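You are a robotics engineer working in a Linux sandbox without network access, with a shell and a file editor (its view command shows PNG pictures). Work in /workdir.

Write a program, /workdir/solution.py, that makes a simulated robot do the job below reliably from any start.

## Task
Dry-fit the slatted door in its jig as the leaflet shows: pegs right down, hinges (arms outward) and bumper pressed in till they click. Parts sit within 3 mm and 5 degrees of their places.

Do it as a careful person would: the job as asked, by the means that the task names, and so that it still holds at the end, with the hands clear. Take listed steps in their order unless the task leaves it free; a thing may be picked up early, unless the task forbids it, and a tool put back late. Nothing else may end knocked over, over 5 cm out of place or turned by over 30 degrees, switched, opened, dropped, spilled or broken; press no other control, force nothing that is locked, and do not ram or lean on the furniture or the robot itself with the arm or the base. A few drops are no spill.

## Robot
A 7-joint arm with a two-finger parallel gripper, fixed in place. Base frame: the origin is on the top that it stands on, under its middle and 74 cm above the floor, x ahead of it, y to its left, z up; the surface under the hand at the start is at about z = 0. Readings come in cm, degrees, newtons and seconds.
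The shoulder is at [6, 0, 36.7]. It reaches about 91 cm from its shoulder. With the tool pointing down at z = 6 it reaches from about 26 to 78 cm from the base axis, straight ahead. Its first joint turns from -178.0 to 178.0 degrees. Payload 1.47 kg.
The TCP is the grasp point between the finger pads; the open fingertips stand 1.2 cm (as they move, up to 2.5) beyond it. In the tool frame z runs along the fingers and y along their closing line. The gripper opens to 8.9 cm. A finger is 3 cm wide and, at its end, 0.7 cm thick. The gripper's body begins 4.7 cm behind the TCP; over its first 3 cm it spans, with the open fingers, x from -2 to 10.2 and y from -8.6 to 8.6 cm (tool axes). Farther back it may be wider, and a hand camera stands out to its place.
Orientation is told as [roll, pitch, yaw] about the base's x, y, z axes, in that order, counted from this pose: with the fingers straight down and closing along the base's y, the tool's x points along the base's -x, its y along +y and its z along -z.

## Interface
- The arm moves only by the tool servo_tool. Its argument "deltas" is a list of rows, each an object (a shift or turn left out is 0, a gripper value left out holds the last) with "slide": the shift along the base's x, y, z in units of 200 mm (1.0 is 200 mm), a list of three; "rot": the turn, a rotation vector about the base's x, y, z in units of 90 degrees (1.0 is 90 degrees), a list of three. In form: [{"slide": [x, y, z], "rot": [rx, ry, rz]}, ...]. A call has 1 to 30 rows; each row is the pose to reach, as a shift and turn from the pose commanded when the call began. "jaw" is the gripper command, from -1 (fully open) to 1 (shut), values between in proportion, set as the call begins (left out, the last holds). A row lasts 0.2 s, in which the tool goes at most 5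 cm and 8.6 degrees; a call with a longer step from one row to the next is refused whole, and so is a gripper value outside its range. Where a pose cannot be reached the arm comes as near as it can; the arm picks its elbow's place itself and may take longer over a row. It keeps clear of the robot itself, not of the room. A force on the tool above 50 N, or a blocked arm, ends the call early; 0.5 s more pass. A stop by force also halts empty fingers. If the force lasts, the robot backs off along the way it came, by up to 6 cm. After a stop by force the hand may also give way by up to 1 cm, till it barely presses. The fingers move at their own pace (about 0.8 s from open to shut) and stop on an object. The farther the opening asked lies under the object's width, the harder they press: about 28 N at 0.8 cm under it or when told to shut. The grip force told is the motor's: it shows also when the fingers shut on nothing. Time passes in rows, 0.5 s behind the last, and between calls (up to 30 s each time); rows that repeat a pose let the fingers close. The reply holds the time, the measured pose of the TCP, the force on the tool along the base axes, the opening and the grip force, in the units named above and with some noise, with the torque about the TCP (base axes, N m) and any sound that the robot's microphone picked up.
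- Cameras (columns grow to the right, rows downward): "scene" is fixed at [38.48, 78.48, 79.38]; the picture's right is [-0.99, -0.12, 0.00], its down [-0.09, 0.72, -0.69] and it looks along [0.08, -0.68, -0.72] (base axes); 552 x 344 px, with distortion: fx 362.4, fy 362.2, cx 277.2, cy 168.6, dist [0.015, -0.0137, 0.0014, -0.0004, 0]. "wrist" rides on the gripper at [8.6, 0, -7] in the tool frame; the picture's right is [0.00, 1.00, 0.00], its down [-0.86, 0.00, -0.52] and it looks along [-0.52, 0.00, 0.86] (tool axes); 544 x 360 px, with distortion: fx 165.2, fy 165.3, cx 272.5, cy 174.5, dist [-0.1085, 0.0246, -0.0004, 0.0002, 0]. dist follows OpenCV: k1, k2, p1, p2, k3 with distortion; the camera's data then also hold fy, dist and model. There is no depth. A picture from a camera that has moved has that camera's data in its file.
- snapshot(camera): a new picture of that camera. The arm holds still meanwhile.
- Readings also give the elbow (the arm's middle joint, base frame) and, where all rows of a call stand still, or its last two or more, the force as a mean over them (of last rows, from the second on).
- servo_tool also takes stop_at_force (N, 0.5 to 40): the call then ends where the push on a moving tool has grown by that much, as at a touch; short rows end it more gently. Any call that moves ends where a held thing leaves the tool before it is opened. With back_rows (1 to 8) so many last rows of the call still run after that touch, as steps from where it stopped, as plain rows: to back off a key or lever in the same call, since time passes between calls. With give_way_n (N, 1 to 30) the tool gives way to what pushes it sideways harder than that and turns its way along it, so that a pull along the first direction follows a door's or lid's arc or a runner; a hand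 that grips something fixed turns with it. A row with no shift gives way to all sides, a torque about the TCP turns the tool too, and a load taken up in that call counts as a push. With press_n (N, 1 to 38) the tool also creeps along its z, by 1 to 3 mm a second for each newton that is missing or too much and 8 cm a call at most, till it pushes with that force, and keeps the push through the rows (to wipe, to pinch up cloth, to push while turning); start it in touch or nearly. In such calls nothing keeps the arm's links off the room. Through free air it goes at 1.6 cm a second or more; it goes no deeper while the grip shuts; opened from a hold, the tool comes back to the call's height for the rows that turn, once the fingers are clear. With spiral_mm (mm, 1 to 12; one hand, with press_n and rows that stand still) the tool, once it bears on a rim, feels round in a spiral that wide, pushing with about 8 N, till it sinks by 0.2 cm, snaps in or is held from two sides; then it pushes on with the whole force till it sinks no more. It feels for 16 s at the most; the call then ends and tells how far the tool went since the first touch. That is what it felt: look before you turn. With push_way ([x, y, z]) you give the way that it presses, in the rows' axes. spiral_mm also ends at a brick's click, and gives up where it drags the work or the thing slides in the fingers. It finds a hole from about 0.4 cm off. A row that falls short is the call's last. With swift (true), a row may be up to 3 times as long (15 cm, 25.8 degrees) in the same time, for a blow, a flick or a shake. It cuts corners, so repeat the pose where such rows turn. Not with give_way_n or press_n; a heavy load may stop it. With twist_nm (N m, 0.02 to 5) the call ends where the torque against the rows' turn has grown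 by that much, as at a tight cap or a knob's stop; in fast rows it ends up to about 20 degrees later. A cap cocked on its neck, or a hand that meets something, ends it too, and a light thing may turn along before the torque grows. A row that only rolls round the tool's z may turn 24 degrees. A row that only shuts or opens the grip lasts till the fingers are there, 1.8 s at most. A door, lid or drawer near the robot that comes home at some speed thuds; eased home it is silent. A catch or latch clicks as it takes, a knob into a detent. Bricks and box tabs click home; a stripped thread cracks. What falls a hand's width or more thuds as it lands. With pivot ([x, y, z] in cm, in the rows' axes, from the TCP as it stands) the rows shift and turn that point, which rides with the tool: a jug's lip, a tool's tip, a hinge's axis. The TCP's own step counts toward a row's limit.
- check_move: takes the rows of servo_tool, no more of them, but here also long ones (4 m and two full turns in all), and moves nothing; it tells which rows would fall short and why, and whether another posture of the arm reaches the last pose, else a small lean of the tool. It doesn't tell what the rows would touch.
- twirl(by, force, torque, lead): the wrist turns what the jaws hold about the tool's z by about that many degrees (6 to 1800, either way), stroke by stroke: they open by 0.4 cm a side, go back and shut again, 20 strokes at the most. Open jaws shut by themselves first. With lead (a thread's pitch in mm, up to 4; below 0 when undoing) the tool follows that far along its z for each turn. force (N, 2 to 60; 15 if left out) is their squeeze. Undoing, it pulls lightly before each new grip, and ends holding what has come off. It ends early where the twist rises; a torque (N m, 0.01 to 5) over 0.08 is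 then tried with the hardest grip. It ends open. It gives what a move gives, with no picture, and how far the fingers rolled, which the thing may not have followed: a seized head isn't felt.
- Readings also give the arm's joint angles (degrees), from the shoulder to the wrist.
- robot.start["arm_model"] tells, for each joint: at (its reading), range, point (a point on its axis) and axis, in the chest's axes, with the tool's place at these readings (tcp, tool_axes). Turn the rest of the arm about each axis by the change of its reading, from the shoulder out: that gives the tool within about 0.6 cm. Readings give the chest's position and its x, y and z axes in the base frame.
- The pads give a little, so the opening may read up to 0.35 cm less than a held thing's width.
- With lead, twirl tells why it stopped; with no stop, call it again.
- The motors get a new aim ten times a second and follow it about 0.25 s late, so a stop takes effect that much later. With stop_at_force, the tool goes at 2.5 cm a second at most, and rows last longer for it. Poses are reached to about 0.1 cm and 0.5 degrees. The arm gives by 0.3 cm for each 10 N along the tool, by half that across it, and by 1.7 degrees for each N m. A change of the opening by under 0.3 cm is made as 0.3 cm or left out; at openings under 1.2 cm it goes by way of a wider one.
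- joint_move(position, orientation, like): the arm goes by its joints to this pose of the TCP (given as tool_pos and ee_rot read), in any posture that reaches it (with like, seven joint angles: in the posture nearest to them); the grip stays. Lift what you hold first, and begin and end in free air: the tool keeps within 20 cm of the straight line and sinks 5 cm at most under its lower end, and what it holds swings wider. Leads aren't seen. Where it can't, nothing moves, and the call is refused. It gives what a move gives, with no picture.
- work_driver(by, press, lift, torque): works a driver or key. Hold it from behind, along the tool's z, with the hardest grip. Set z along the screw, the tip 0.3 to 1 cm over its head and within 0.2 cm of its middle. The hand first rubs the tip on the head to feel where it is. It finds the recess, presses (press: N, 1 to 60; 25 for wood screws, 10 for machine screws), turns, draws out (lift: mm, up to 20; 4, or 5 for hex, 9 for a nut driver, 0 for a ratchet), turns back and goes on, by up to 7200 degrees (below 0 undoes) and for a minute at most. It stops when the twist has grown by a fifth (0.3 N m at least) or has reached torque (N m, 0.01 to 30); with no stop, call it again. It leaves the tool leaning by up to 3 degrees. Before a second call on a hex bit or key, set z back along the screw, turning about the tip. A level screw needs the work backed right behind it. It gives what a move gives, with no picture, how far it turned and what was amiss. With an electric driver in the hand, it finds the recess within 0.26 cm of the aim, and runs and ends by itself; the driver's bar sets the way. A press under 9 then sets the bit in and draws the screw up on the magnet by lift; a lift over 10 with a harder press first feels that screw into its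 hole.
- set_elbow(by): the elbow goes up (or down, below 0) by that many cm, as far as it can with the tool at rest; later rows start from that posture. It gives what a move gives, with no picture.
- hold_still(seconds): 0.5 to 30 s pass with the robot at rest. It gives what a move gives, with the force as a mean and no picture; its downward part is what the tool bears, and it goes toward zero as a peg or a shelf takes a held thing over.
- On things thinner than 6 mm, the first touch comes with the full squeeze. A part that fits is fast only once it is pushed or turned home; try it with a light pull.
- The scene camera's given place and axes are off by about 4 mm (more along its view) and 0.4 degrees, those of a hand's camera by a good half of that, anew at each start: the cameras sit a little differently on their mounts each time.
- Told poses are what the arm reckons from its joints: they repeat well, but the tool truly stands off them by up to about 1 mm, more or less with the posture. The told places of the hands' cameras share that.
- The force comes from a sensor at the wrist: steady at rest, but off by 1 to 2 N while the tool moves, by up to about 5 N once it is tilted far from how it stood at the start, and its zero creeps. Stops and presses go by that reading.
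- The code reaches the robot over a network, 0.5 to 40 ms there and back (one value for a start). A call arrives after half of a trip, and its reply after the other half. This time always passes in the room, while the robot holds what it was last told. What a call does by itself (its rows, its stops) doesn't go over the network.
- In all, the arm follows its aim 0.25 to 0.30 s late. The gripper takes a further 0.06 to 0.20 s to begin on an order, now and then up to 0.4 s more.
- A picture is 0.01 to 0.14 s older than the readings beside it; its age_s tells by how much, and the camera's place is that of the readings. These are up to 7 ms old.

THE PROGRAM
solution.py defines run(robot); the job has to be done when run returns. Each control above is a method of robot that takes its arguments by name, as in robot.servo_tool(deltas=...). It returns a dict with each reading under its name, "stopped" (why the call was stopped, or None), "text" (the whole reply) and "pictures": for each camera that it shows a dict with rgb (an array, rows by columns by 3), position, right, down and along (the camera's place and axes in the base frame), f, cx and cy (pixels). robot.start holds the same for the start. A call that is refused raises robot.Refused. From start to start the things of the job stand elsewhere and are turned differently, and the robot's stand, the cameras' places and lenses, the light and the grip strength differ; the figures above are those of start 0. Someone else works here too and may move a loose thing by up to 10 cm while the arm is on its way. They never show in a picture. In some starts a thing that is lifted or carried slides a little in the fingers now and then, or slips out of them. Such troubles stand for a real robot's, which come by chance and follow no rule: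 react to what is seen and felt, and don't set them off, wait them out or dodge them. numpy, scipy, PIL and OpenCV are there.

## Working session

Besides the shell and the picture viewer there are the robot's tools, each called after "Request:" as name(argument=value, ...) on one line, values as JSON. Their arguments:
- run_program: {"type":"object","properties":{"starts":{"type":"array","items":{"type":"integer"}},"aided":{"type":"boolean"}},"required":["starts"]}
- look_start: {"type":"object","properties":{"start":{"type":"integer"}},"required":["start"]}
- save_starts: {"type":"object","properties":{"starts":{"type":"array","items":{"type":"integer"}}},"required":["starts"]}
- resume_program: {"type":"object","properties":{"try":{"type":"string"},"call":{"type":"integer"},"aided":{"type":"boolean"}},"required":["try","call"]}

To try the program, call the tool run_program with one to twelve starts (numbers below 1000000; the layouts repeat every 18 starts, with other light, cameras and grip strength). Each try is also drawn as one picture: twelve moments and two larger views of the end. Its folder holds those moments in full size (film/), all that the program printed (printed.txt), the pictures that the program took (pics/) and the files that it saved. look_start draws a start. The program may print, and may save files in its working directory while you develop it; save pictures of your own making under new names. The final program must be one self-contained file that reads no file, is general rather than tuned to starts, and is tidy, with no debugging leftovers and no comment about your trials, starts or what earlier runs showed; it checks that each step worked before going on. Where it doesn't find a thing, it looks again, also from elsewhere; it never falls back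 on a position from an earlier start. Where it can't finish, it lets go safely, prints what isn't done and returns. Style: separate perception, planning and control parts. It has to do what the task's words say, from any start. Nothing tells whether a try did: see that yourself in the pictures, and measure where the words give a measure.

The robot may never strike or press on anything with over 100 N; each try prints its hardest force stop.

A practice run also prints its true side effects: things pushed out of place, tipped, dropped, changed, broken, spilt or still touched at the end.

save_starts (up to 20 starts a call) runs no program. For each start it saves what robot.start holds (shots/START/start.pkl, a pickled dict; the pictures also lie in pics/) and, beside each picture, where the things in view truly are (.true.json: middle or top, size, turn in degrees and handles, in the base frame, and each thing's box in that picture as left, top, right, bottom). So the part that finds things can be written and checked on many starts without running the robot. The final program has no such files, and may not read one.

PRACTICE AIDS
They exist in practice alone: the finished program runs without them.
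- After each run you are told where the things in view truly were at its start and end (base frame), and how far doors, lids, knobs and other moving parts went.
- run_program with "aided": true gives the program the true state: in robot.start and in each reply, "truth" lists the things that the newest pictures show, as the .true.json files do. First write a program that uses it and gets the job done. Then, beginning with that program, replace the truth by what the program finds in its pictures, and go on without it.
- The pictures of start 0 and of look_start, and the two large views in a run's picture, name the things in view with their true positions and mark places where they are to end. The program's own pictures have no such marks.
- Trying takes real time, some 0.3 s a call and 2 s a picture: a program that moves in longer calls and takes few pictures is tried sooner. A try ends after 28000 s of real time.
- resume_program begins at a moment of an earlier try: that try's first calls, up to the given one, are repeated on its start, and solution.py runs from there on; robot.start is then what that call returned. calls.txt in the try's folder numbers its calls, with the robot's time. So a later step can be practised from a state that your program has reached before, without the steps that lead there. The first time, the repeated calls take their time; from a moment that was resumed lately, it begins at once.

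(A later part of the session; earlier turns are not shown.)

View /workdir/v/a.png

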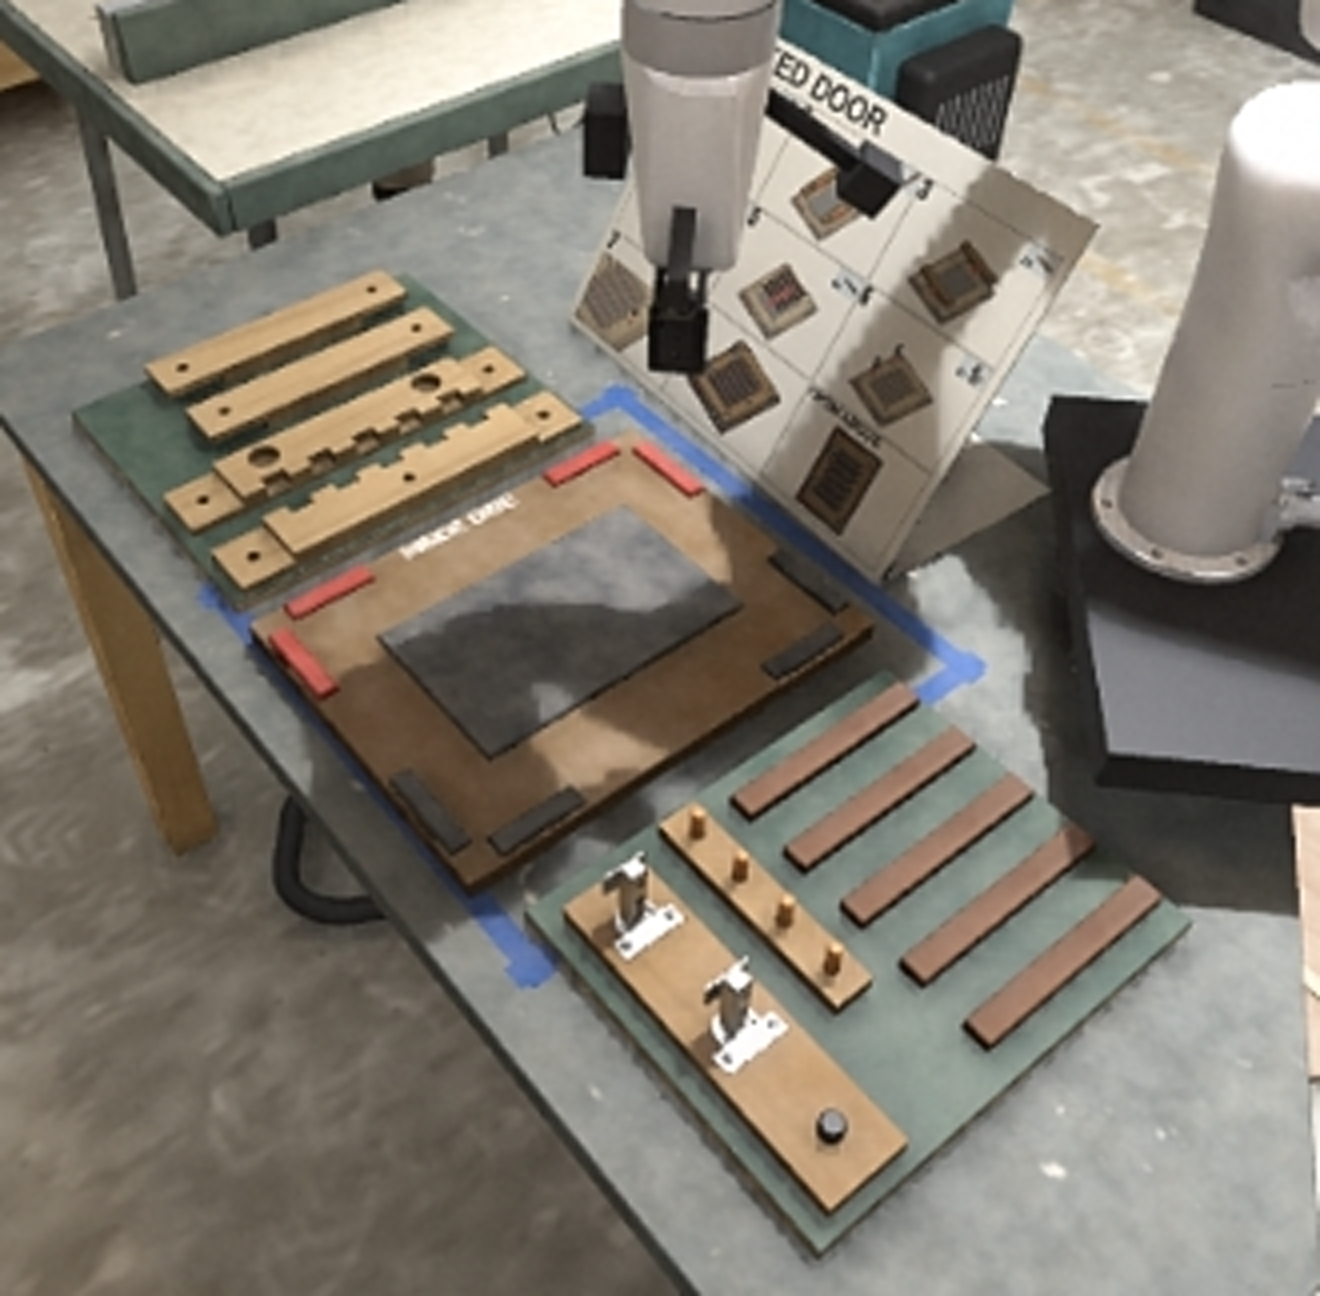

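View /workdir/v/b.png

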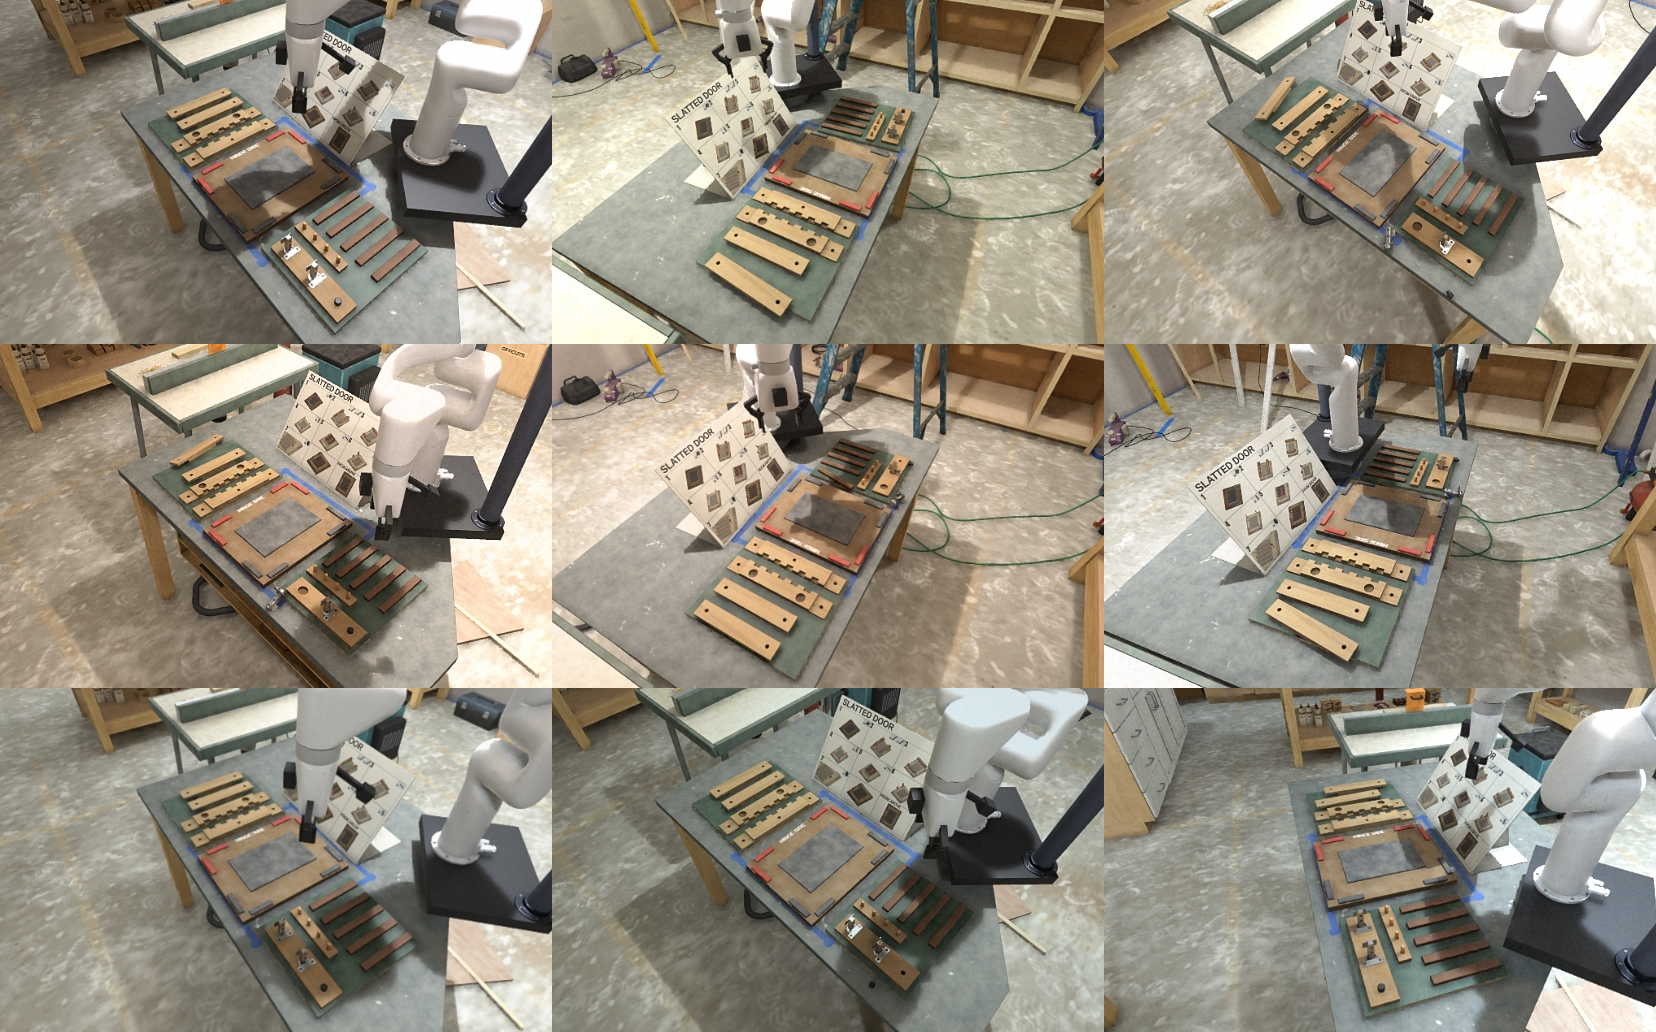

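View /workdir/v/c.png

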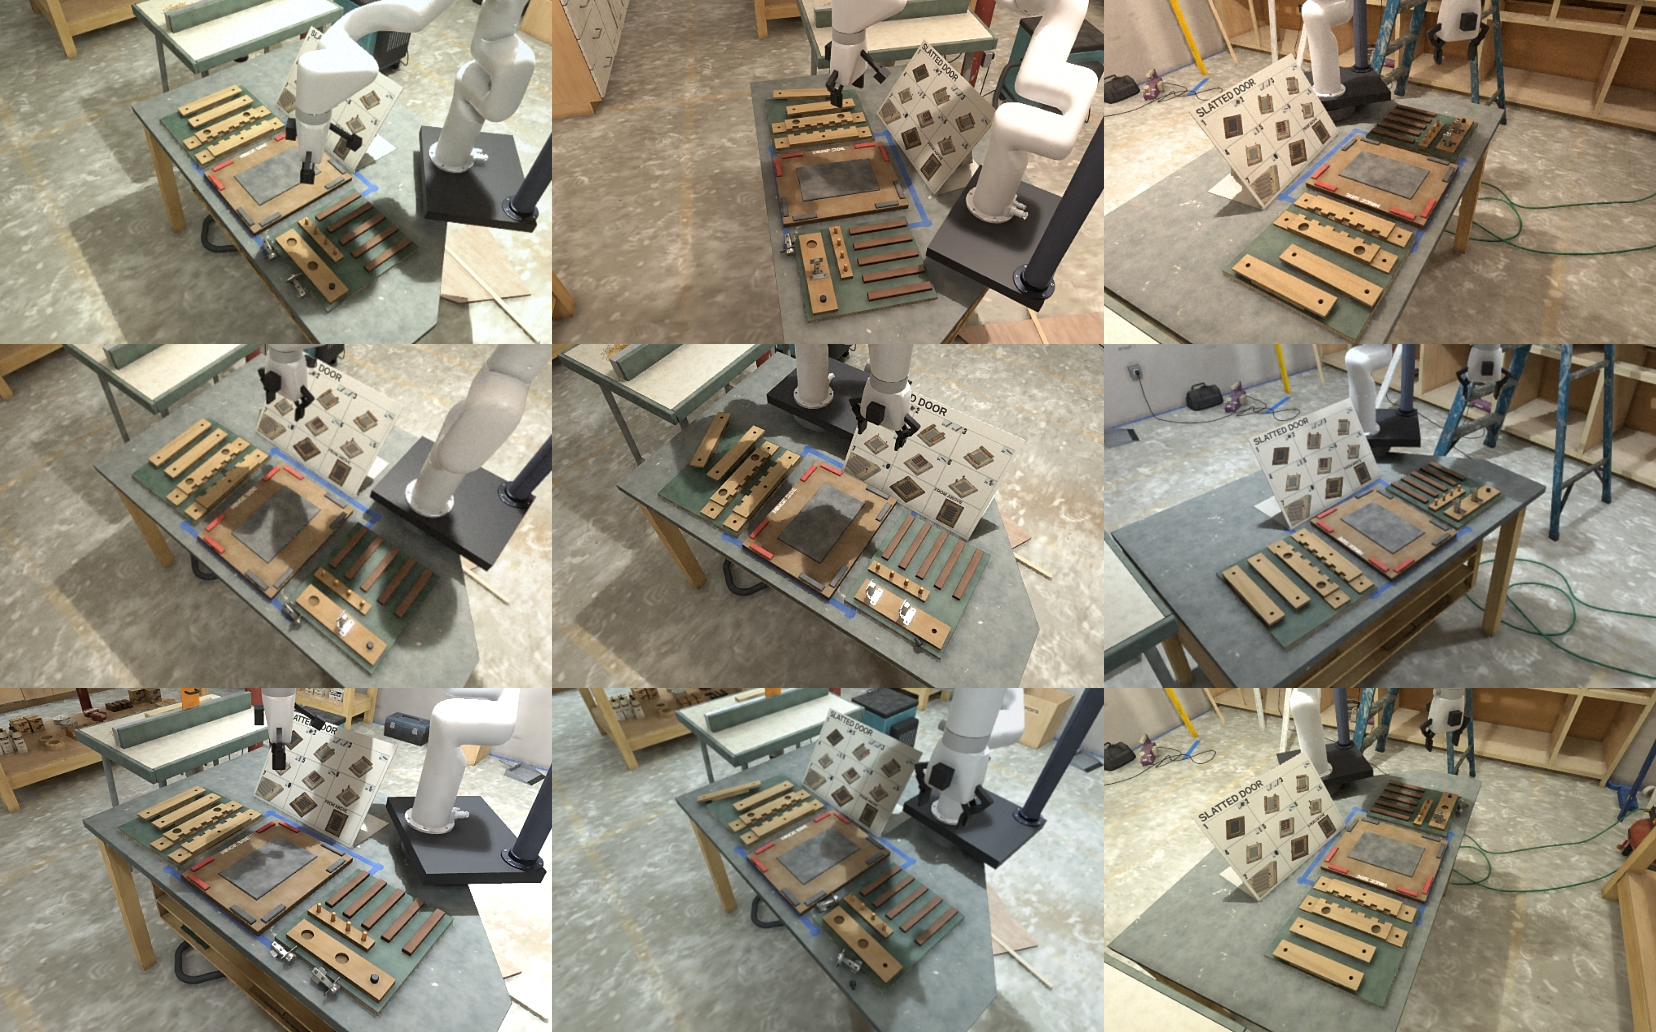

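```bash
cd /workdir; cat > tab.py <<'E'
import json,pickle,sys,numpy as np
for i in map(int,sys.argv[1:]):
    t=json.load(open(f'/workdir/shots/{i}/pics/000_scene.true.json'))['things']
    t2=json.load(open(f'/workdir/shots/{i}/pics/000_wrist.true.json'))['things']
    for x in t2:
        if not any(y['name']==x['name'] and y['centre']==x['centre'] for y in t): t.append(x)
    d=pickle.load(open(f'/workdir/shots/{i}/start.pkl','rb'))
    j=[x for x in t if x['name']=='door jig'][0]
    a=np.radians(j['yaw']); R=np.array([[np.cos(a),-np.sin(a)],[np.sin(a),np.cos(a)]])
    print(i,'jig',j['centre'],j['yaw'],'tcp',d['tool_pos'],'base in jig',np.round(R.T@(-np.array(j['centre'][:2])),1))
    s=''
    for x in t:
        if x is j or 'peg' in x['name'] and x['foot_top_z']==[1.2,4.8]: continue
        p=R.T@(np.array(x['centre'][:2])-j['centre'][:2]); y=(x['yaw']-j['yaw']+180)%360-180
        if 'walnut' in x['name'] and abs(abs(y)-90)<5: continue
        s+=f" | {x['name'].split()[0][:4]+x['name'].split()[-1][:4]} {p[0]:.1f},{p[1]:.1f},{x['centre'][2]} y{y:.0f}"+(f" T{x['tilt']}" if x['tilt'] else '')+(f" r{np.hypot(*x['centre'][:2]):.0f}" if 'rail' in x['name'] else '')
    print(s)
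E
python3 tab.py $(seq 0 17)
```

```text
0 jig [48.8, 7.8, 1.4] 135.0 tcp [41.25, 9.98, 32.13] base in jig [29. 40.]
 | hingstil -27.9,-0.5,2.1 y0 | bumpstil -19.9,-0.5,2.1 y0 | halfrail -35.7,1.5,2.1 y90 r75 | halfrail -43.2,1.5,2.1 y90 r82 | preshing 22.7,-11.5,4.5 y0 | preshing 31.7,-11.5,4.5 y0
1 jig [52.3, 4.2, 1.4] 135.0 tcp [32.55, -15.95, 30.53] base in jig [34. 40.]
 | hingstil -28.6,0.1,2.1 y0 | bumpstil -20.5,0.1,2.1 y0 | halfrail -36.3,2.2,2.1 y90 r80 | halfrail -45.8,1.1,2.1 y-96 r89 | preshing 23.5,-12.6,4.5 y3 | preshing 32.5,-12.1,4.5 y3
2 jig [52.3, 11.3, 1.4] 135.0 tcp [44.76, -11.85, 28.92] base in jig [29. 45.]
 | hingstil -27.9,-0.5,2.1 y0 | bumpstil -19.9,-0.6,2.1 y0 | halfrail -35.7,1.5,2.1 y90 r78 | halfrail -46.6,-0.2,2.0 y-69 T14 r88 | preshing 17.8,-19.0,1.9 y-116 T79 | preshing 31.7,-11.6,4.5 y0
3 jig [48.8, 14.8, 1.4] 135.0 tcp [25.14, 39.35, 29.93] base in jig [24. 45.]
 | hingstil -28.8,0.9,2.1 y-1 | bumpstil -20.7,0.8,2.1 y-1 | halfrail -36.5,3.1,2.1 y89 r74 | halfrail -48.1,4.2,1.8 y102 T15 r83 | preshing 19.4,-18.6,2.1 y-88 T103 | preshing 31.7,-11.5,4.5 y0
4 jig [52.3, 11.3, 1.4] 135.0 tcp [42.63, 1.59, 33.14] base in jig [29. 45.]
 | hingstil -27.9,-0.5,2.1 y0 | bumpstil -19.9,-0.6,2.1 y0 | halfrail -35.7,1.5,2.1 y90 r78 | halfrail -43.2,1.5,2.1 y90 r84 | walnslat 18.7,6.1,1.8 y78 | preshing 19.3,-18.3,2.1 y-117 T88 | preshing 31.7,-11.6,4.5 y0
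5 jig [30.0, -24.0, 1.4] 90.0 tcp [44.75, 9.77, 34.45] base in jig [24. 30.]
 | hingstil -28.4,2.1,2.1 y-1 | bumpstil -20.4,2.0,2.1 y-1 | halfrail -36.2,4.3,2.1 y89 r65 | halfrail -44.1,3.3,2.1 y-100 r73 | preshing 19.1,-18.4,2.2 y-90 T74 | preshing 31.7,-11.5,4.5 y0 | pushbump 39.8,-16.0,2.0 y6 T90 | slatboar 30.0,0.0,1.3 y0
6 jig [55.9, 7.8, 1.4] 135.0 tcp [44.34, 23.88, 33.65] base in jig [34. 45.]
 | hingstil -27.9,-0.4,2.1 y0 | bumpstil -19.9,-0.4,2.1 y0 | halfrail -35.6,1.6,2.1 y90 r82 | halfrail -43.1,1.6,2.1 y90 r89 | preshing 22.8,-11.5,4.5 y0 | preshing 31.7,-11.5,4.5 y0
7 jig [48.8, 7.8, 1.4] 135.0 tcp [26.82, 25.04, 32.33] base in jig [29. 40.]
 | hingstil -29.0,1.6,2.1 y-3 | bumpstil -21.1,1.1,2.1 y-3 | halfrail -36.8,4.0,2.1 y87 r75 | halfrail -44.2,4.3,2.1 y87 r81 | preshing 22.7,-11.5,4.5 y0 | preshing 31.7,-11.5,4.5 y0
8 jig [52.3, 4.2, 1.4] 135.0 tcp [34.57, -18.44, 25.68] base in jig [34. 40.]
 | hingstil -28.4,0.9,2.1 y1 | bumpstil -20.4,1.1,2.1 y1 | halfrail -35.6,-1.7,2.1 y93 r81 | halfrail -43.7,2.8,2.1 y91 r86 | preshing 22.7,-11.5,4.5 y0 | preshing 31.7,-11.6,4.5 y0
9 jig [55.9, 7.8, 1.4] 135.0 tcp [45.02, 28.7, 29.77] base in jig [34. 45.]
 | hingstil -27.9,-0.4,2.1 y0 | bumpstil -19.9,-0.4,2.1 y0 | halfrail -35.6,1.6,2.1 y90 r82 | halfrail -43.1,1.6,2.1 y90 r89 | preshing 20.4,-17.7,2.0 y-78 T77 | preshing 33.4,-17.7,1.6 y173 T87
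10 jig [48.8, 7.8, 1.4] 135.0 tcp [45.48, 8.45, 35.41] base in jig [29. 40.]
 | hingstil -27.9,-0.5,2.1 y0 | bumpstil -19.9,-0.4,2.1 y0 | halfrail -35.7,1.5,2.1 y90 r75 | halfrail -44.9,-2.2,2.1 y82 r85 | preshing 20.8,-17.5,2.0 y-67 T77 | preshing 31.7,-11.5,4.5 y0
11 jig [48.8, 7.8, 1.4] 135.0 tcp [43.82, 28.75, 32.68] base in jig [29. 40.]
 | hingstil -27.9,-0.5,2.1 y0 | bumpstil -19.9,-0.4,2.1 y0 | halfrail -36.7,-5.4,2.1 y88 r80 | halfrail -43.2,1.5,2.1 y90 r82 | preshing 22.7,-11.5,4.5 y0 | preshing 31.7,-11.5,4.5 y0 | pushbump 39.0,-11.5,2.6 y0
12 jig [35.0, -29.0, 1.4] 90.0 tcp [19.61, -39.75, 27.89] base in jig [29. 35.]
 | hingstil -28.8,0.8,2.1 y2 | bumpstil -20.8,1.1,2.1 y2 | halfrail -36.6,2.6,2.1 y92 r73 | halfrail -44.1,2.4,2.1 y92 r80 | preshing 20.3,-17.5,2.0 y-75 T77 | preshing 31.7,-11.5,4.5 y0
13 jig [40.0, 26.0, 1.4] 90.0 tcp [27.17, 34.01, 28.63] base in jig [-26.  40.]
 | hingstil -28.8,-0.2,2.1 y3 | bumpstil -20.8,0.2,2.1 y3 | halfrail -36.2,6.4,2.1 y93 r35 | halfrail -46.8,6.5,2.1 y111 r39 | preshing 22.7,-11.5,4.5 y0 | preshing 31.7,-11.5,4.5 y0
14 jig [55.9, 7.8, 1.4] 135.0 tcp [24.91, 38.96, 32.12] base in jig [34. 45.]
 | hingstil -28.6,0.4,2.1 y-2 | bumpstil -20.6,0.1,2.1 y-2 | halfrail -36.3,2.5,2.1 y88 r82 | halfrail -43.8,2.8,2.1 y88 r89 | preshing 22.8,-11.5,4.5 y0 | preshing 31.7,-11.5,4.5 y0 | slatboar 30.1,0.1,1.3 y0
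15 jig [48.8, 7.8, 1.4] 135.0 tcp [46.14, -3.24, 27.45] base in jig [29. 40.]
 | hingstil -29.1,0.2,2.1 y2 | bumpstil -21.1,0.5,2.1 y2 | halfrail -37.0,1.9,2.1 y92 r76 | halfrail -44.5,1.6,2.1 y92 r83 | preshing 21.1,-17.8,1.6 y-3 T87 | preshing 32.0,-17.7,2.0 y-68 T78
16 jig [45.0, -19.0, 1.4] 90.0 tcp [37.09, 12.54, 34.57] base in jig [19. 45.]
 | hingstil -28.4,1.0,2.1 y-1 | bumpstil -20.4,0.9,2.1 y-1 | halfrail -36.2,3.1,2.1 y89 r69 | halfrail -46.9,-5.3,2.1 y-112 T15 r83 | preshing 15.9,-10.0,2.4 y167 T96 | preshing 32.8,-17.6,2.1 y-102 T77
17 jig [52.3, 11.3, 1.4] 135.0 tcp [38.45, 36.17, 30.07] base in jig [29. 45.]
 | hingstil -27.9,-0.5,2.1 y0 | bumpstil -19.9,-0.6,2.1 y0 | halfrail -35.7,1.5,2.1 y90 r78 | halfrail -43.2,1.5,2.1 y90 r84 | preshing 22.7,-12.0,4.5 y0 | preshing 35.1,-18.1,2.0 y-60 T78 | pushbump 39.0,-11.9,2.6 y0 | slatboar 30.0,-0.4,1.3 y0
```

```bash
cd /workdir; cat > dl.py <<'E'
import json,pickle,numpy as np,cv2,glob,os
def loadpic(png):
    p=json.load(open(png[:-4]+'.json'))
    for k in ('position','right','down','along','dist'): p[k]=np.array(p[k],float)
    p['rgb']=cv2.imread(png)[:,:,::-1].copy()
    return p
def Rm(p): return np.array([p['right'],p['down'],p['along']])
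def K(p): return np.array([[p['f'],0,p['cx']],[0,p['fy'],p['cy']],[0,0,1]])
def proj(p,X):
    X=np.asarray(X,float); c=(X-p['position'])@Rm(p).T
    x=c[...,0]/c[...,2]; y=c[...,1]/c[...,2]; r=x*x+y*y; k1,k2,p1,p2,k3=p['dist']
    g=1+k1*r+k2*r*r+k3*r**3
    return np.stack([p['f']*(x*g+2*p1*x*y+p2*(r+2*x*x))+p['cx'],p['fy']*(y*g+p1*(r+2*y*y)+2*p2*x*y)+p['cy']],-1)
def ray(p,uv):
    n=cv2.undistortPointsIter(np.array(uv,float).reshape(-1,1,2),K(p),p['dist'],None,None,(3,100,1e-9)).reshape(-1,2)
    return np.c_[n,np.ones(len(n))]@Rm(p)
def onz(p,uv,z):
    d=ray(p,uv); return p['position']+d*((z-p['position'][2])/d[:,2])[:,None]
def tri(ps,uvs):
    A=np.zeros((3,3));b=np.zeros(3)
    for p,uv in zip(ps,uvs):
        d=ray(p,uv)[0];d/=np.linalg.norm(d);M=np.eye(3)-np.outer(d,d);A+=M;b+=M@p['position']
    return np.linalg.solve(A,b)
def Rz(a):
    a=np.radians(a);return np.array([[np.cos(a),-np.sin(a),0],[np.sin(a),np.cos(a),0],[0,0,1]])
def ortho(p,c,yaw,xr,yr,z,s):
    xs=np.arange(xr[0],xr[1],1/s);ys=np.arange(yr[1],yr[0],-1/s)
    G=np.stack(list(np.meshgrid(xs,ys))+[np.zeros((len(ys),len(xs)))],-1)@Rz(yaw).T+[c[0],c[1],z]
    uv=proj(p,G).astype(np.float32)
    return cv2.remap(p['rgb'],uv[...,0],uv[...,1],cv2.INTER_CUBIC)
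def save(n,im): cv2.imwrite('/workdir/v/'+n+'.png',np.ascontiguousarray(im[:,:,::-1]) if im.ndim==3 else im)
E
python3 -c "
from dl import *
p=loadpic('shots/0/pics/000_scene.png'); w=loadpic('shots/0/pics/000_wrist.png')
P=onz(p,[(273,101),(351,165)],0); print(P, (P-[48.8,7.8,0])@Rz(135))
for z in (20,25,30): 
    P=onz(p,[(404.5,77)],z); print(P, (P-[48.8,7.8,0])@Rz(135))
"
```

```text
[[ 5.31833061e+01 -3.02471821e+01  1.42108547e-14]
 [ 2.53749033e+01 -6.15329650e-01  0.00000000e+00]] [[-3.00028859e+01  2.38039550e+01  1.42108547e-14]
 [ 1.06135081e+01  2.25145814e+01  0.00000000e+00]]
[[ 12.21316921 -19.40529723  20.        ]] [[ 6.633746  45.1078463 20.       ]]
[[ 14.42492661 -11.16301892  25.        ]] [[10.89796823 37.71572677 25.        ]]
[[16.636684  -2.9207406 30.       ]] [[15.16219047 30.32360723 30.        ]]
```

```bash
cd /workdir; cat > mo.py <<'E'
import numpy as np, os, sys, json, pickle
from scipy.spatial.transform import Rotation as Rot
R0=np.diag([-1.,1,-1])
def Rz(a): return Rot.from_euler('z',a,degrees=True).as_matrix()
def Rx(a): return Rot.from_euler('x',a,degrees=True).as_matrix()
def Ry(a): return Rot.from_euler('y',a,degrees=True).as_matrix()
class M:
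    def __init__(s,robot): s.r=robot; s.st=robot.start
    @property
    def p(s): return np.array(s.st['tool_pos'],float)
    @property
    def R(s): return Rot.from_euler('xyz',s.st['ee_rot'],degrees=True).as_matrix()@R0
    def call(s,name,**k):
        s.st=getattr(s.r,name)(**k); return s.st
    def go(s,p,R=None,step=4.5,**k):
        p=np.array(p,float); R=s.R if R is None else R
        for _ in range(4):
            d=p-s.p; w=Rot.from_matrix(R@s.R.T).as_rotvec(degrees=True)
            n=int(max(1,np.ceil(np.linalg.norm(d)/step),np.ceil(np.linalg.norm(w)/8)))
            rows=[{'slide':list(d*(i+1)/n/20),'rot':list(w*(i+1)/n/90)} for i in range(min(n,30))]
            s.call('servo_tool',deltas=rows,**k)
            if n<=30 or s.st['stopped']: break
        return s.st
    def jm(s,p,R,**k):
        return s.call('joint_move',position=list(map(float,p)),orientation=list(Rot.from_matrix(R@R0.T).as_euler('xyz',degrees=True)),**k)
    def show(s,t=''):
        a=s.st; print(t,'t',a['time'],a['tool_pos'],a['ee_rot'],'F',a['contact_force'],'w',a['grip_width'],a['finger_force'],'q',a['joint angles'],a['stopped'],list(a.get('pictures') or []))
E
cat mo.py > solution.py; cat >> solution.py <<'E'
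def run(robot):
    print(os.getcwd(), os.path.exists('/workdir/mo.py'), os.cpu_count())
    print([x for x in dir(robot) if not x.startswith('_')])
    m=M(robot); J=Rz(135); c=np.array([48.8,7.8,0])
    m.go([45,10,36],Rz(-45)@R0); print(m.st['text']); print(m.st.keys()); m.show()
    r=robot.check_move(deltas=[{'slide':[2.5,0,0]}]); print(r)
    m.go([45,10,36],Rz(-135)@R0); m.show()
    Rl=J@Rx(29)@Rz(90)@R0
    cam=np.array([8.6,0,-7.])
    n=np.array([0,-.866,.5]); up=np.array([0,.5,.866])
    for v in (20,12,5):
        for x in ((3,-10,-23) if v!=12 else (-23,-10,3)):
            pc=c+J@(np.array([x,23,0])+up*v+n*15.5)
            m.go(pc-Rl@cam,Rl); m.show()
            m.call('snapshot',camera='wrist')
    m.go([45,10,30],Rz(-135)@R0); m.show()
    m.call('snapshot',camera='scene')
E
```

```text
(no output)
```

Request:
run_program(starts=[0])

```text
start 0: the program crashed; ended at 7 s after 5 calls; force stops 0; side effects: none; picture: runs/002_start0/film.png
truly, at the start (base frame, cm): door jig middle [48.8, 7.8, 1.4], turned 135.0 degrees; hinge stile middle [68.9, -11.6, 2.1], turned 135.0 degrees; bumper stile middle [63.2, -5.9, 2.1], turned 135.0 degrees; half-lap rail middle [73.0, -18.5, 2.1], turned -135.0 degrees; half-lap rail middle [78.3, -23.8, 2.1], turned -135.0 degrees; walnut slat middle [29.6, 16.8, 1.8], turned -135.0 degrees; walnut slat middle [26.0, 20.4, 1.8], turned -135.0 degrees; walnut slat middle [22.5, 23.9, 1.8], turned -135.0 degrees; walnut slat middle [19.0, 27.4, 1.8], turned -135.0 degrees; walnut slat middle [15.4, 31.0, 1.8], turned -135.0 degrees; corner peg middle [37.8, 25.1, 3.0], turned 135.0 degrees; corner peg middle [35.0, 27.9, 3.0], turned 135.0 degrees; corner peg middle [32.2, 30.8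, 3.0], turned 135.0 degrees; corner peg middle [29.3, 33.6, 3.0], turned 135.0 degrees; press-in hinge middle [40.9, 32.0, 4.5], turned 135.0 degrees; press-in hinge middle [34.5, 38.3, 4.5], turned 135.0 degrees
truly, at the end (base frame, cm): door jig middle [48.8, 7.8, 1.4], turned 135.0 degrees; hinge stile middle [68.9, -11.6, 2.1], turned 135.0 degrees; bumper stile middle [63.2, -5.9, 2.1], turned 135.0 degrees; half-lap rail middle [73.0, -18.5, 2.1], turned -135.0 degrees; half-lap rail middle [78.3, -23.8, 2.1], turned -135.0 degrees; walnut slat middle [29.6, 16.8, 1.8], turned -135.0 degrees; walnut slat middle [26.0, 20.4, 1.8], turned -135.0 degrees; walnut slat middle [22.5, 23.9, 1.8], turned -135.0 degrees; walnut slat middle [19.0, 27.4, 1.8], turned -135.0 degrees; walnut slat middle [15.4, 31.0, 1.8], turned -135.0 degrees; corner peg middle [37.8, 25.1, 3.0], turned 135.0 degrees; corner peg middle [35.0, 27.9, 3.0], turned 135.0 degrees; corner peg middle [32.2, 30.8, 3.0], turned 135.0 degrees; corner peg middle [29.3, 33.6, 3.0], turned 135.0 degrees; press-in hinge middle [40.9, 32.0, 4.5], turned 135.0 degrees; press-in hinge middle [34.5, 38.3, 4.5], turned 135.0 degrees
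/workdir/runs/002_start0 True 2
['Refused', 'start']
time: 1.8
tool_pos: [45.0, 9.97, 36.01]
ee_rot: [0.0, 0.0, -45.0]
contact_force: [0.2, -0.2, 0.2]
torque: [0.03, 0.03, 0.01]
grip_width: 8.89
finger_force: 0.0
joint angles: [67.0, -21.2, -46.4, 125.6, -16.2, 70.2, -106.8]
elbow: [6.69, -8.1, 65.31]
joints allow a turn about the tool's z of: [290.0, -110.0]
chest position: [0.0, 0.01, 36.71]
chest axes: [[1.0, 0.0, 0.0], [0.0, 1.0, 0.0], [0.0, 0.0, 1.0]]
dict_keys(['stopped', 'text', 'time', 'tool_pos', 'ee_rot', 'contact_force', 'torque', 'grip_width', 'finger_force', 'joint angles', 'elbow', "joints allow a turn about the tool's z of", 'chest position', 'chest axes', 'pictures'])
 t 1.8 [45.0, 9.97, 36.01] [0.0, 0.0, -45.0] F [0.2, -0.2, 0.2] w 8.89 0.0 q [67.0, -21.2, -46.4, 125.6, -16.2, 70.2, -106.8] None []
{'stopped': None, 'text': 'would fall short: row 1 (row 1: the arm is stretched; short by 21.8 cm and 0.0 degrees; no clear posture reaches the last pose from here)', 'would fall short': 'row 1 (row 1: the arm is stretched; short by 21.8 cm and 0.0 degrees; no clear posture reaches the last pose from here)', 'pictures': {}}
 t 4.7 [44.99, 10.08, 36.01] [0.0, -0.1, -134.9] F [0.1, -0.1, 0.5] w 8.89 0.1 q [51.1, -16.8, -33.0, 125.8, -9.7, 68.8, -22.3] None []
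 t 6.9 [25.04, -11.72, 23.11] [-0.1, -28.6, -135.2] F [0.7, -0.2, -0.6] w 8.89 0.1 q [30.5, -37.0, -38.8, 159.6, -41.7, 79.9, -24.3] None []
Traceback (most recent call last):
  File "solution.py", line 41, in run
    m.go(pc-Rl@cam,Rl); m.show()
    ~~~~^^^^^^^^^^^^^^
  File "solution.py", line 18, in go
    d=p-s.p; w=Rot.from_matrix(R@s.R.T).as_rotvec(degrees=True)
        ^^^
  File "solution.py", line 10, in p
    def p(s): return np.array(s.st['tool_pos'],float)
                              ~~~~^^^^^^^^^^^^
KeyError: 'tool_pos'
```

```bash
cd /workdir; python3 - <<'E'
s=open('mo.py').read()
s=s.replace("        s.st=getattr(s.r,name)(**k); return s.st\n","        r=getattr(s.r,name)(**k)\n        if 'tool_pos' in r: s.st=r\n        return r\n")
open('mo.py','w').write(s)
E
cat > solution.py <<'E'
import sys; sys.path.insert(0,'/workdir')
from mo import *
def run(robot):
    m=M(robot); J=Rz(135); c=np.array([48.8,7.8,0])
    m.go([45,10,36],Rz(-135)@R0)
    Rl=J@Rx(29)@Rz(90)@R0
    cam=np.array([8.6,0,-7.])
    n=np.array([0,-.866,.5]); up=np.array([0,.5,.866])
    for v in (20,12,5):
        for x in ((3,-10,-23) if v!=12 else (-23,-10,3)):
            pc=c+J@(np.array([x,23,0])+up*v+n*14.5)
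            m.go(pc-Rl@cam,Rl); m.show()
            r=m.call('snapshot',camera='wrist')
    print(r['text'], r.keys())
    m.go([45,10,20],Rz(-135)@R0); m.show()
    Rd=J@Rx(-31)@Rz(90)@R0
    for x,y,z in ((0,0,26),(-9,-11,18),(-9,11,18),(-24,8,18),(-24,-8,18),(0,0,24),(9,-11,18),(22,-9,20),(31,-9,20),(38,-9,20)):
        m.go(c+J@[x,y,z]-Rd@cam,Rd); m.show(); m.call('snapshot',camera='wrist')
    m.call('snapshot',camera='scene')
E
```

```text
(no output)
```

Request:
run_program(starts=[0])

```text
start 0: the program ran to its end; ended at 37 s after 41 calls; force stops 0; side effects: none; picture: runs/003_start0/film.png
truly, at the start (base frame, cm): door jig middle [48.8, 7.8, 1.4], turned 135.0 degrees; hinge stile middle [68.9, -11.6, 2.1], turned 135.0 degrees; bumper stile middle [63.2, -5.9, 2.1], turned 135.0 degrees; half-lap rail middle [73.0, -18.5, 2.1], turned -135.0 degrees; half-lap rail middle [78.3, -23.8, 2.1], turned -135.0 degrees; walnut slat middle [29.6, 16.8, 1.8], turned -135.0 degrees; walnut slat middle [26.0, 20.4, 1.8], turned -135.0 degrees; walnut slat middle [22.5, 23.9, 1.8], turned -135.0 degrees; walnut slat middle [19.0, 27.4, 1.8], turned -135.0 degrees; walnut slat middle [15.4, 31.0, 1.8], turned -135.0 degrees; corner peg middle [37.8, 25.1, 3.0], turned 135.0 degrees; corner peg middle [35.0, 27.9, 3.0], turned 135.0 degrees; corner peg middle [32.2, 30.8, 3.0], turned 135.0 degrees; corner peg middle [29.3, 33.6, 3.0], turned 135.0 degrees; press-in hinge middle [40.9, 32.0, 4.5], turned 135.0 degrees; press-in hinge middle [34.5, 38.3, 4.5], turned 135.0 degrees
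truly, at the end (base frame, cm): door jig middle [48.8, 7.8, 1.4], turned 135.0 degrees; hinge stile middle [68.9, -11.6, 2.1], turned 135.0 degrees; bumper stile middle [63.2, -5.9, 2.1], turned 135.0 degrees; half-lap rail middle [73.0, -18.5, 2.1], turned -135.0 degrees; half-lap rail middle [78.3, -23.8, 2.1], turned -135.0 degrees; walnut slat middle [29.6, 16.8, 1.8], turned -135.0 degrees; walnut slat middle [26.0, 20.4, 1.8], turned -135.0 degrees; walnut slat middle [22.5, 23.9, 1.8], turned -135.0 degrees; walnut slat middle [19.0, 27.4, 1.8], turned -135.0 degrees; walnut slat middle [15.4, 31.0, 1.8], turned -135.0 degrees; corner peg middle [37.8, 25.1, 3.0], turned 135.0 degrees; corner peg middle [35.0, 27.9, 3.0], turned 135.0 degrees; corner peg middle [32.2, 30.8, 3.0], turned 135.0 degrees; corner peg middle [29.3, 33.6, 3.0], turned 135.0 degrees; press-in hinge middle [40.9, 32.0, 4.5], turned 135.0 degrees; press-in hinge middle [34.5, 38.3, 4.5], turned 135.0 degrees
.63] [-0.1, -29.2, -135.0] F [0.5, 0.5, -0.6] w 8.89 0.0 q [20.7, 24.1, -53.2, 117.8, -11.2, 55.1, -69.1] None []
 t 9.9 [45.64, -27.72, 15.63] [-0.1, -28.7, -135.1] F [0.7, -0.3, -0.8] w 8.89 0.1 q [17.3, 33.4, -45.2, 116.9, -5.0, 48.9, -66.2] None []
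 t 11.9 [36.56, -18.7, 15.78] [0.2, -29.2, -135.0] F [0.8, -0.1, -0.6] w 8.89 0.0 q [40.3, 13.4, -58.4, 141.6, -20.4, 46.5, -47.6] None []
 t 14.1 [27.34, -9.3, 15.59] [0.0, -28.8, -134.8] F [0.4, -0.2, -0.7] w 8.89 0.1 q [46.5, -17.5, -54.3, 160.1, -42.2, 59.8, -17.9] None []
 t 15.8 [29.78, -7.02, 9.7] [-0.3, -29.2, -134.7] F [0.4, -0.1, -0.5] w 8.89 0.1 q [53.8, 11.2, -53.6, 157.1, -18.5, 38.7, -29.4] None []
 t 17.0 [38.95, -16.2, 9.58] [-0.2, -28.9, -135.3] F [0.2, -0.3, -0.5] w 8.89 0.0 q [32.4, 27.8, -45.1, 137.9, -7.1, 38.6, -50.5] None []
 t 18.1 [48.22, -25.33, 9.65] [0.2, -29.2, -135.0] F [0.5, 0.0, -1.0] w 8.89 0.1 q [15.5, 42.8, -39.3, 112.6, -0.8, 45.6, -63.1] None []
taken dict_keys(['stopped', 'text', 'taken', 'pictures'])
 t 21.3 [45.09, 9.96, 20.05] [0.0, 0.2, -135.2] F [0.3, -0.1, -0.2] w 8.89 0.1 q [45.9, -1.0, -31.6, 141.1, -0.7, 39.6, -30.0] None []
 t 23.6 [46.03, 5.22, 15.54] [0.3, 31.1, -134.7] F [-0.6, 0.3, 0.7] w 8.89 0.1 q [46.9, 3.3, -40.7, 150.8, 87.3, 20.7, -120.7] None []
 t 25.0 [60.29, 6.63, 7.59] [0.1, 30.8, -135.2] F [-0.6, 0.1, 0.8] w 8.89 0.1 q [38.3, 41.1, -36.0, 119.1, 97.9, 37.5, -118.8] None []
 t 26.7 [44.65, -9.04, 7.57] [0.1, 31.0, -135.0] F [-1.0, 0.0, 0.8] w 8.89 0.1 q [27.2, 29.4, -48.0, 142.9, 94.3, 47.5, -145.9] None []
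 t 28.1 [57.49, -17.49, 7.47] [-0.6, 31.1, -135.1] F [-0.8, -0.2, 0.6] w 8.89 0.0 q [12.7, 48.6, -45.1, 112.0, 86.3, 59.3, -131.7] None []
 t 29.4 [68.81, -6.22, 7.62] [-0.1, 30.9, -135.0] F [-1.3, -0.2, 0.5] w 8.89 0.1 q [20.7, 55.0, -40.0, 97.0, 87.5, 52.0, -113.8] None []
 t 32.0 [46.24, 5.12, 13.6] [0.2, 31.2, -134.9] F [-0.7, -0.1, 0.8] w 8.89 0.0 q [50.6, 9.7, -44.9, 149.0, 95.1, 25.2, -127.2] None []
 t 33.4 [47.52, 19.3, 7.56] [0.2, 31.2, -134.9] F [-0.9, 0.2, 0.9] w 8.89 0.1 q [61.0, 29.5, -32.9, 135.9, 123.4, 24.1, -129.1] None []
 t 34.5 [36.96, 26.97, 9.59] [0.1, 30.9, -135.1] F [-0.4, 0.1, 0.7] w 8.89 0.1 q [80.6, 20.8, -32.3, 141.7, 147.1, 12.5, -137.7] None []
 t 35.7 [30.55, 33.49, 9.54] [0.0, 30.9, -135.0] F [-0.9, 0.3, 1.0] w 8.89 0.0 q [101.1, 25.3, -37.7, 137.9, 159.8, 7.5, -134.3] None []
 t 36.8 [25.7, 38.39, 9.63] [0.0, 30.9, -135.0] F [-0.7, 0.3, 0.8] w 8.89 0.1 q [115.8, 31.2, -40.8, 132.8, 158.1, 2.8, -119.1] None []
```

```bash
cd /workdir; ls runs/003_start0 runs/003_start0/pics | tr '\n' ' '; python3 -c "
from dl import *
fs=sorted(glob.glob('runs/003_start0/pics/*wrist.png'))
ims=[cv2.imread(f)[:,:,::-1] for f in fs]
print(len(ims))
ims=ims[-19:]
save('a',np.vstack([np.hstack([i[:300] for i in ims[r*3:r*3+3]]) for r in range(3)]))
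"
```

```text
runs/003_start0: calls.txt film film.png pics printed.txt solution.py  runs/003_start0/pics: 000_scene.json 000_scene.png 000_wrist.json 000_wrist.png 004_wrist.json 004_wrist.png 006_wrist.json 006_wrist.png 008_wrist.json 008_wrist.png 010_wrist.json 010_wrist.png 013_wrist.json 013_wrist.png 015_wrist.json 015_wrist.png 017_wrist.json 017_wrist.png 020_wrist.json 020_wrist.png 022_wrist.json 022_wrist.png 026_wrist.json 026_wrist.png 028_wrist.json 028_wrist.png 030_wrist.json 030_wrist.png 032_wrist.json 032_wrist.png 035_wrist.json 035_wrist.png 037_wrist.json 037_wrist.png 039_wrist.json 039_wrist.png 042_wrist.json 042_wrist.png 044_wrist.json 044_wrist.png 046_wrist.json 046_wrist.png 047_scene.json 047_scene.png 20
```

View /workdir/v/a.png

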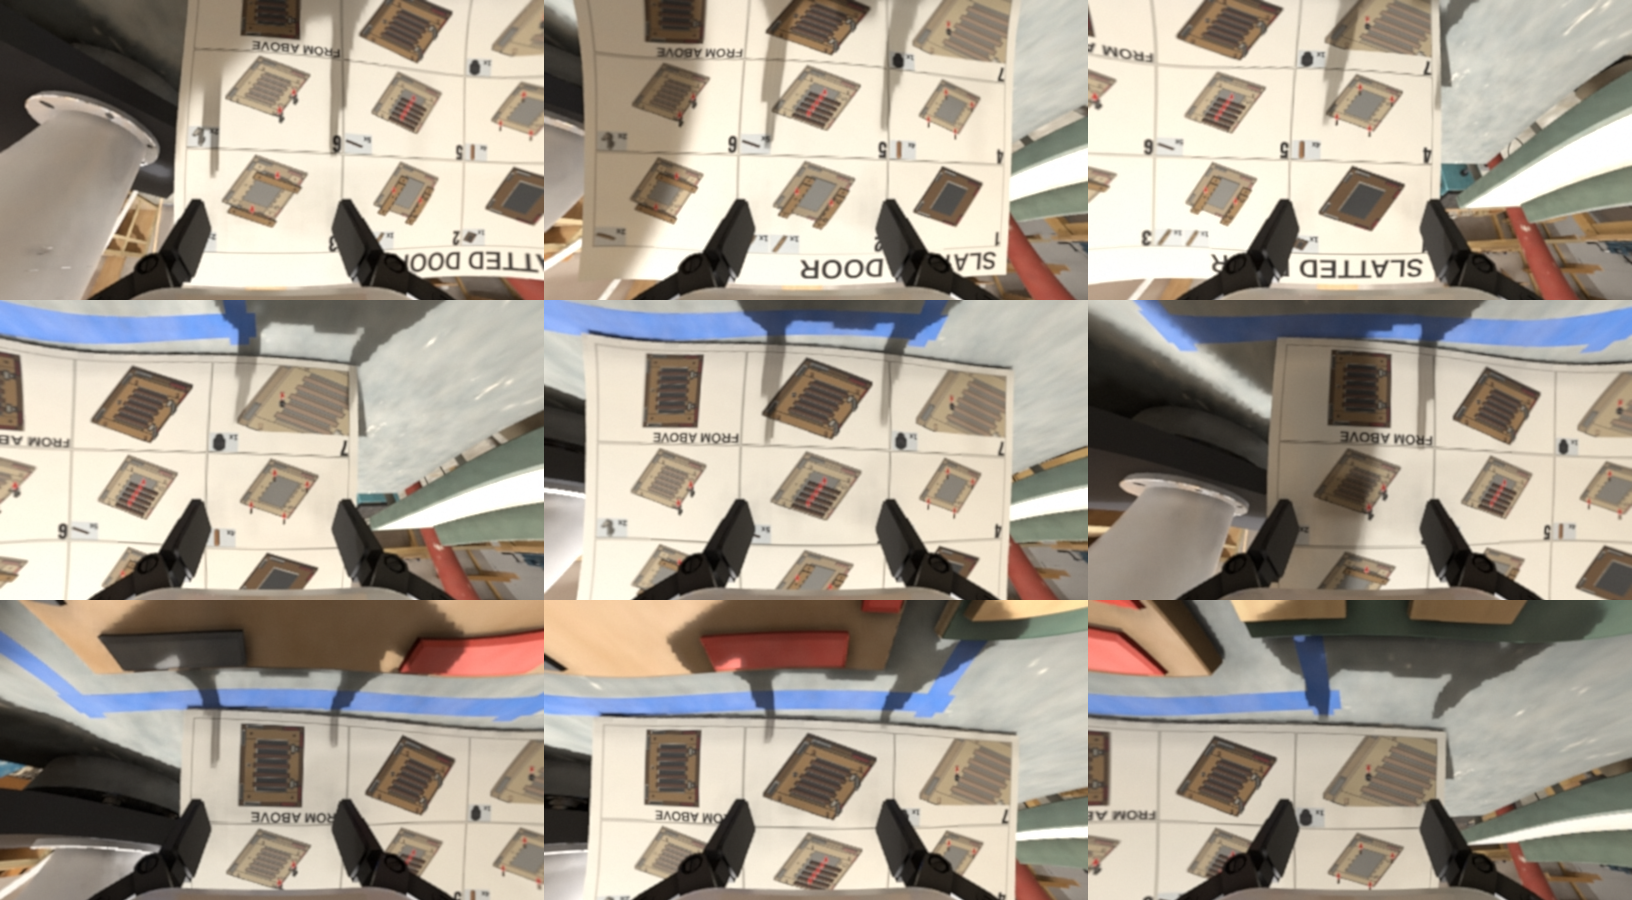

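```bash
cd /workdir; python3 -c "
from dl import *
fs=sorted(glob.glob('runs/003_start0/pics/*wrist.png'))[1:]
ims=[cv2.imread(f)[:,:,::-1] for f in fs]
def cr(i,x,y,w=130,h=110): return cv2.resize(ims[i][max(0,y-h//2):max(0,y-h//2)+h,x-w//2:x+w//2][::-1,::-1],None,fx=4,fy=4,interpolation=cv2.INTER_LANCZOS4)
save('a',np.vstack([np.hstack([cr(1,272,195),cr(0,264,192),cr(3,282,188)]),np.hstack([cr(4,272,186),cr(0,268,90),cr(6,272,165)])]))
save('b',np.vstack([np.hstack([i[:290] for i in ims[9+r*3:9+r*3+3]]) for r in range(3)]))
"
```

```text
(no output)
```

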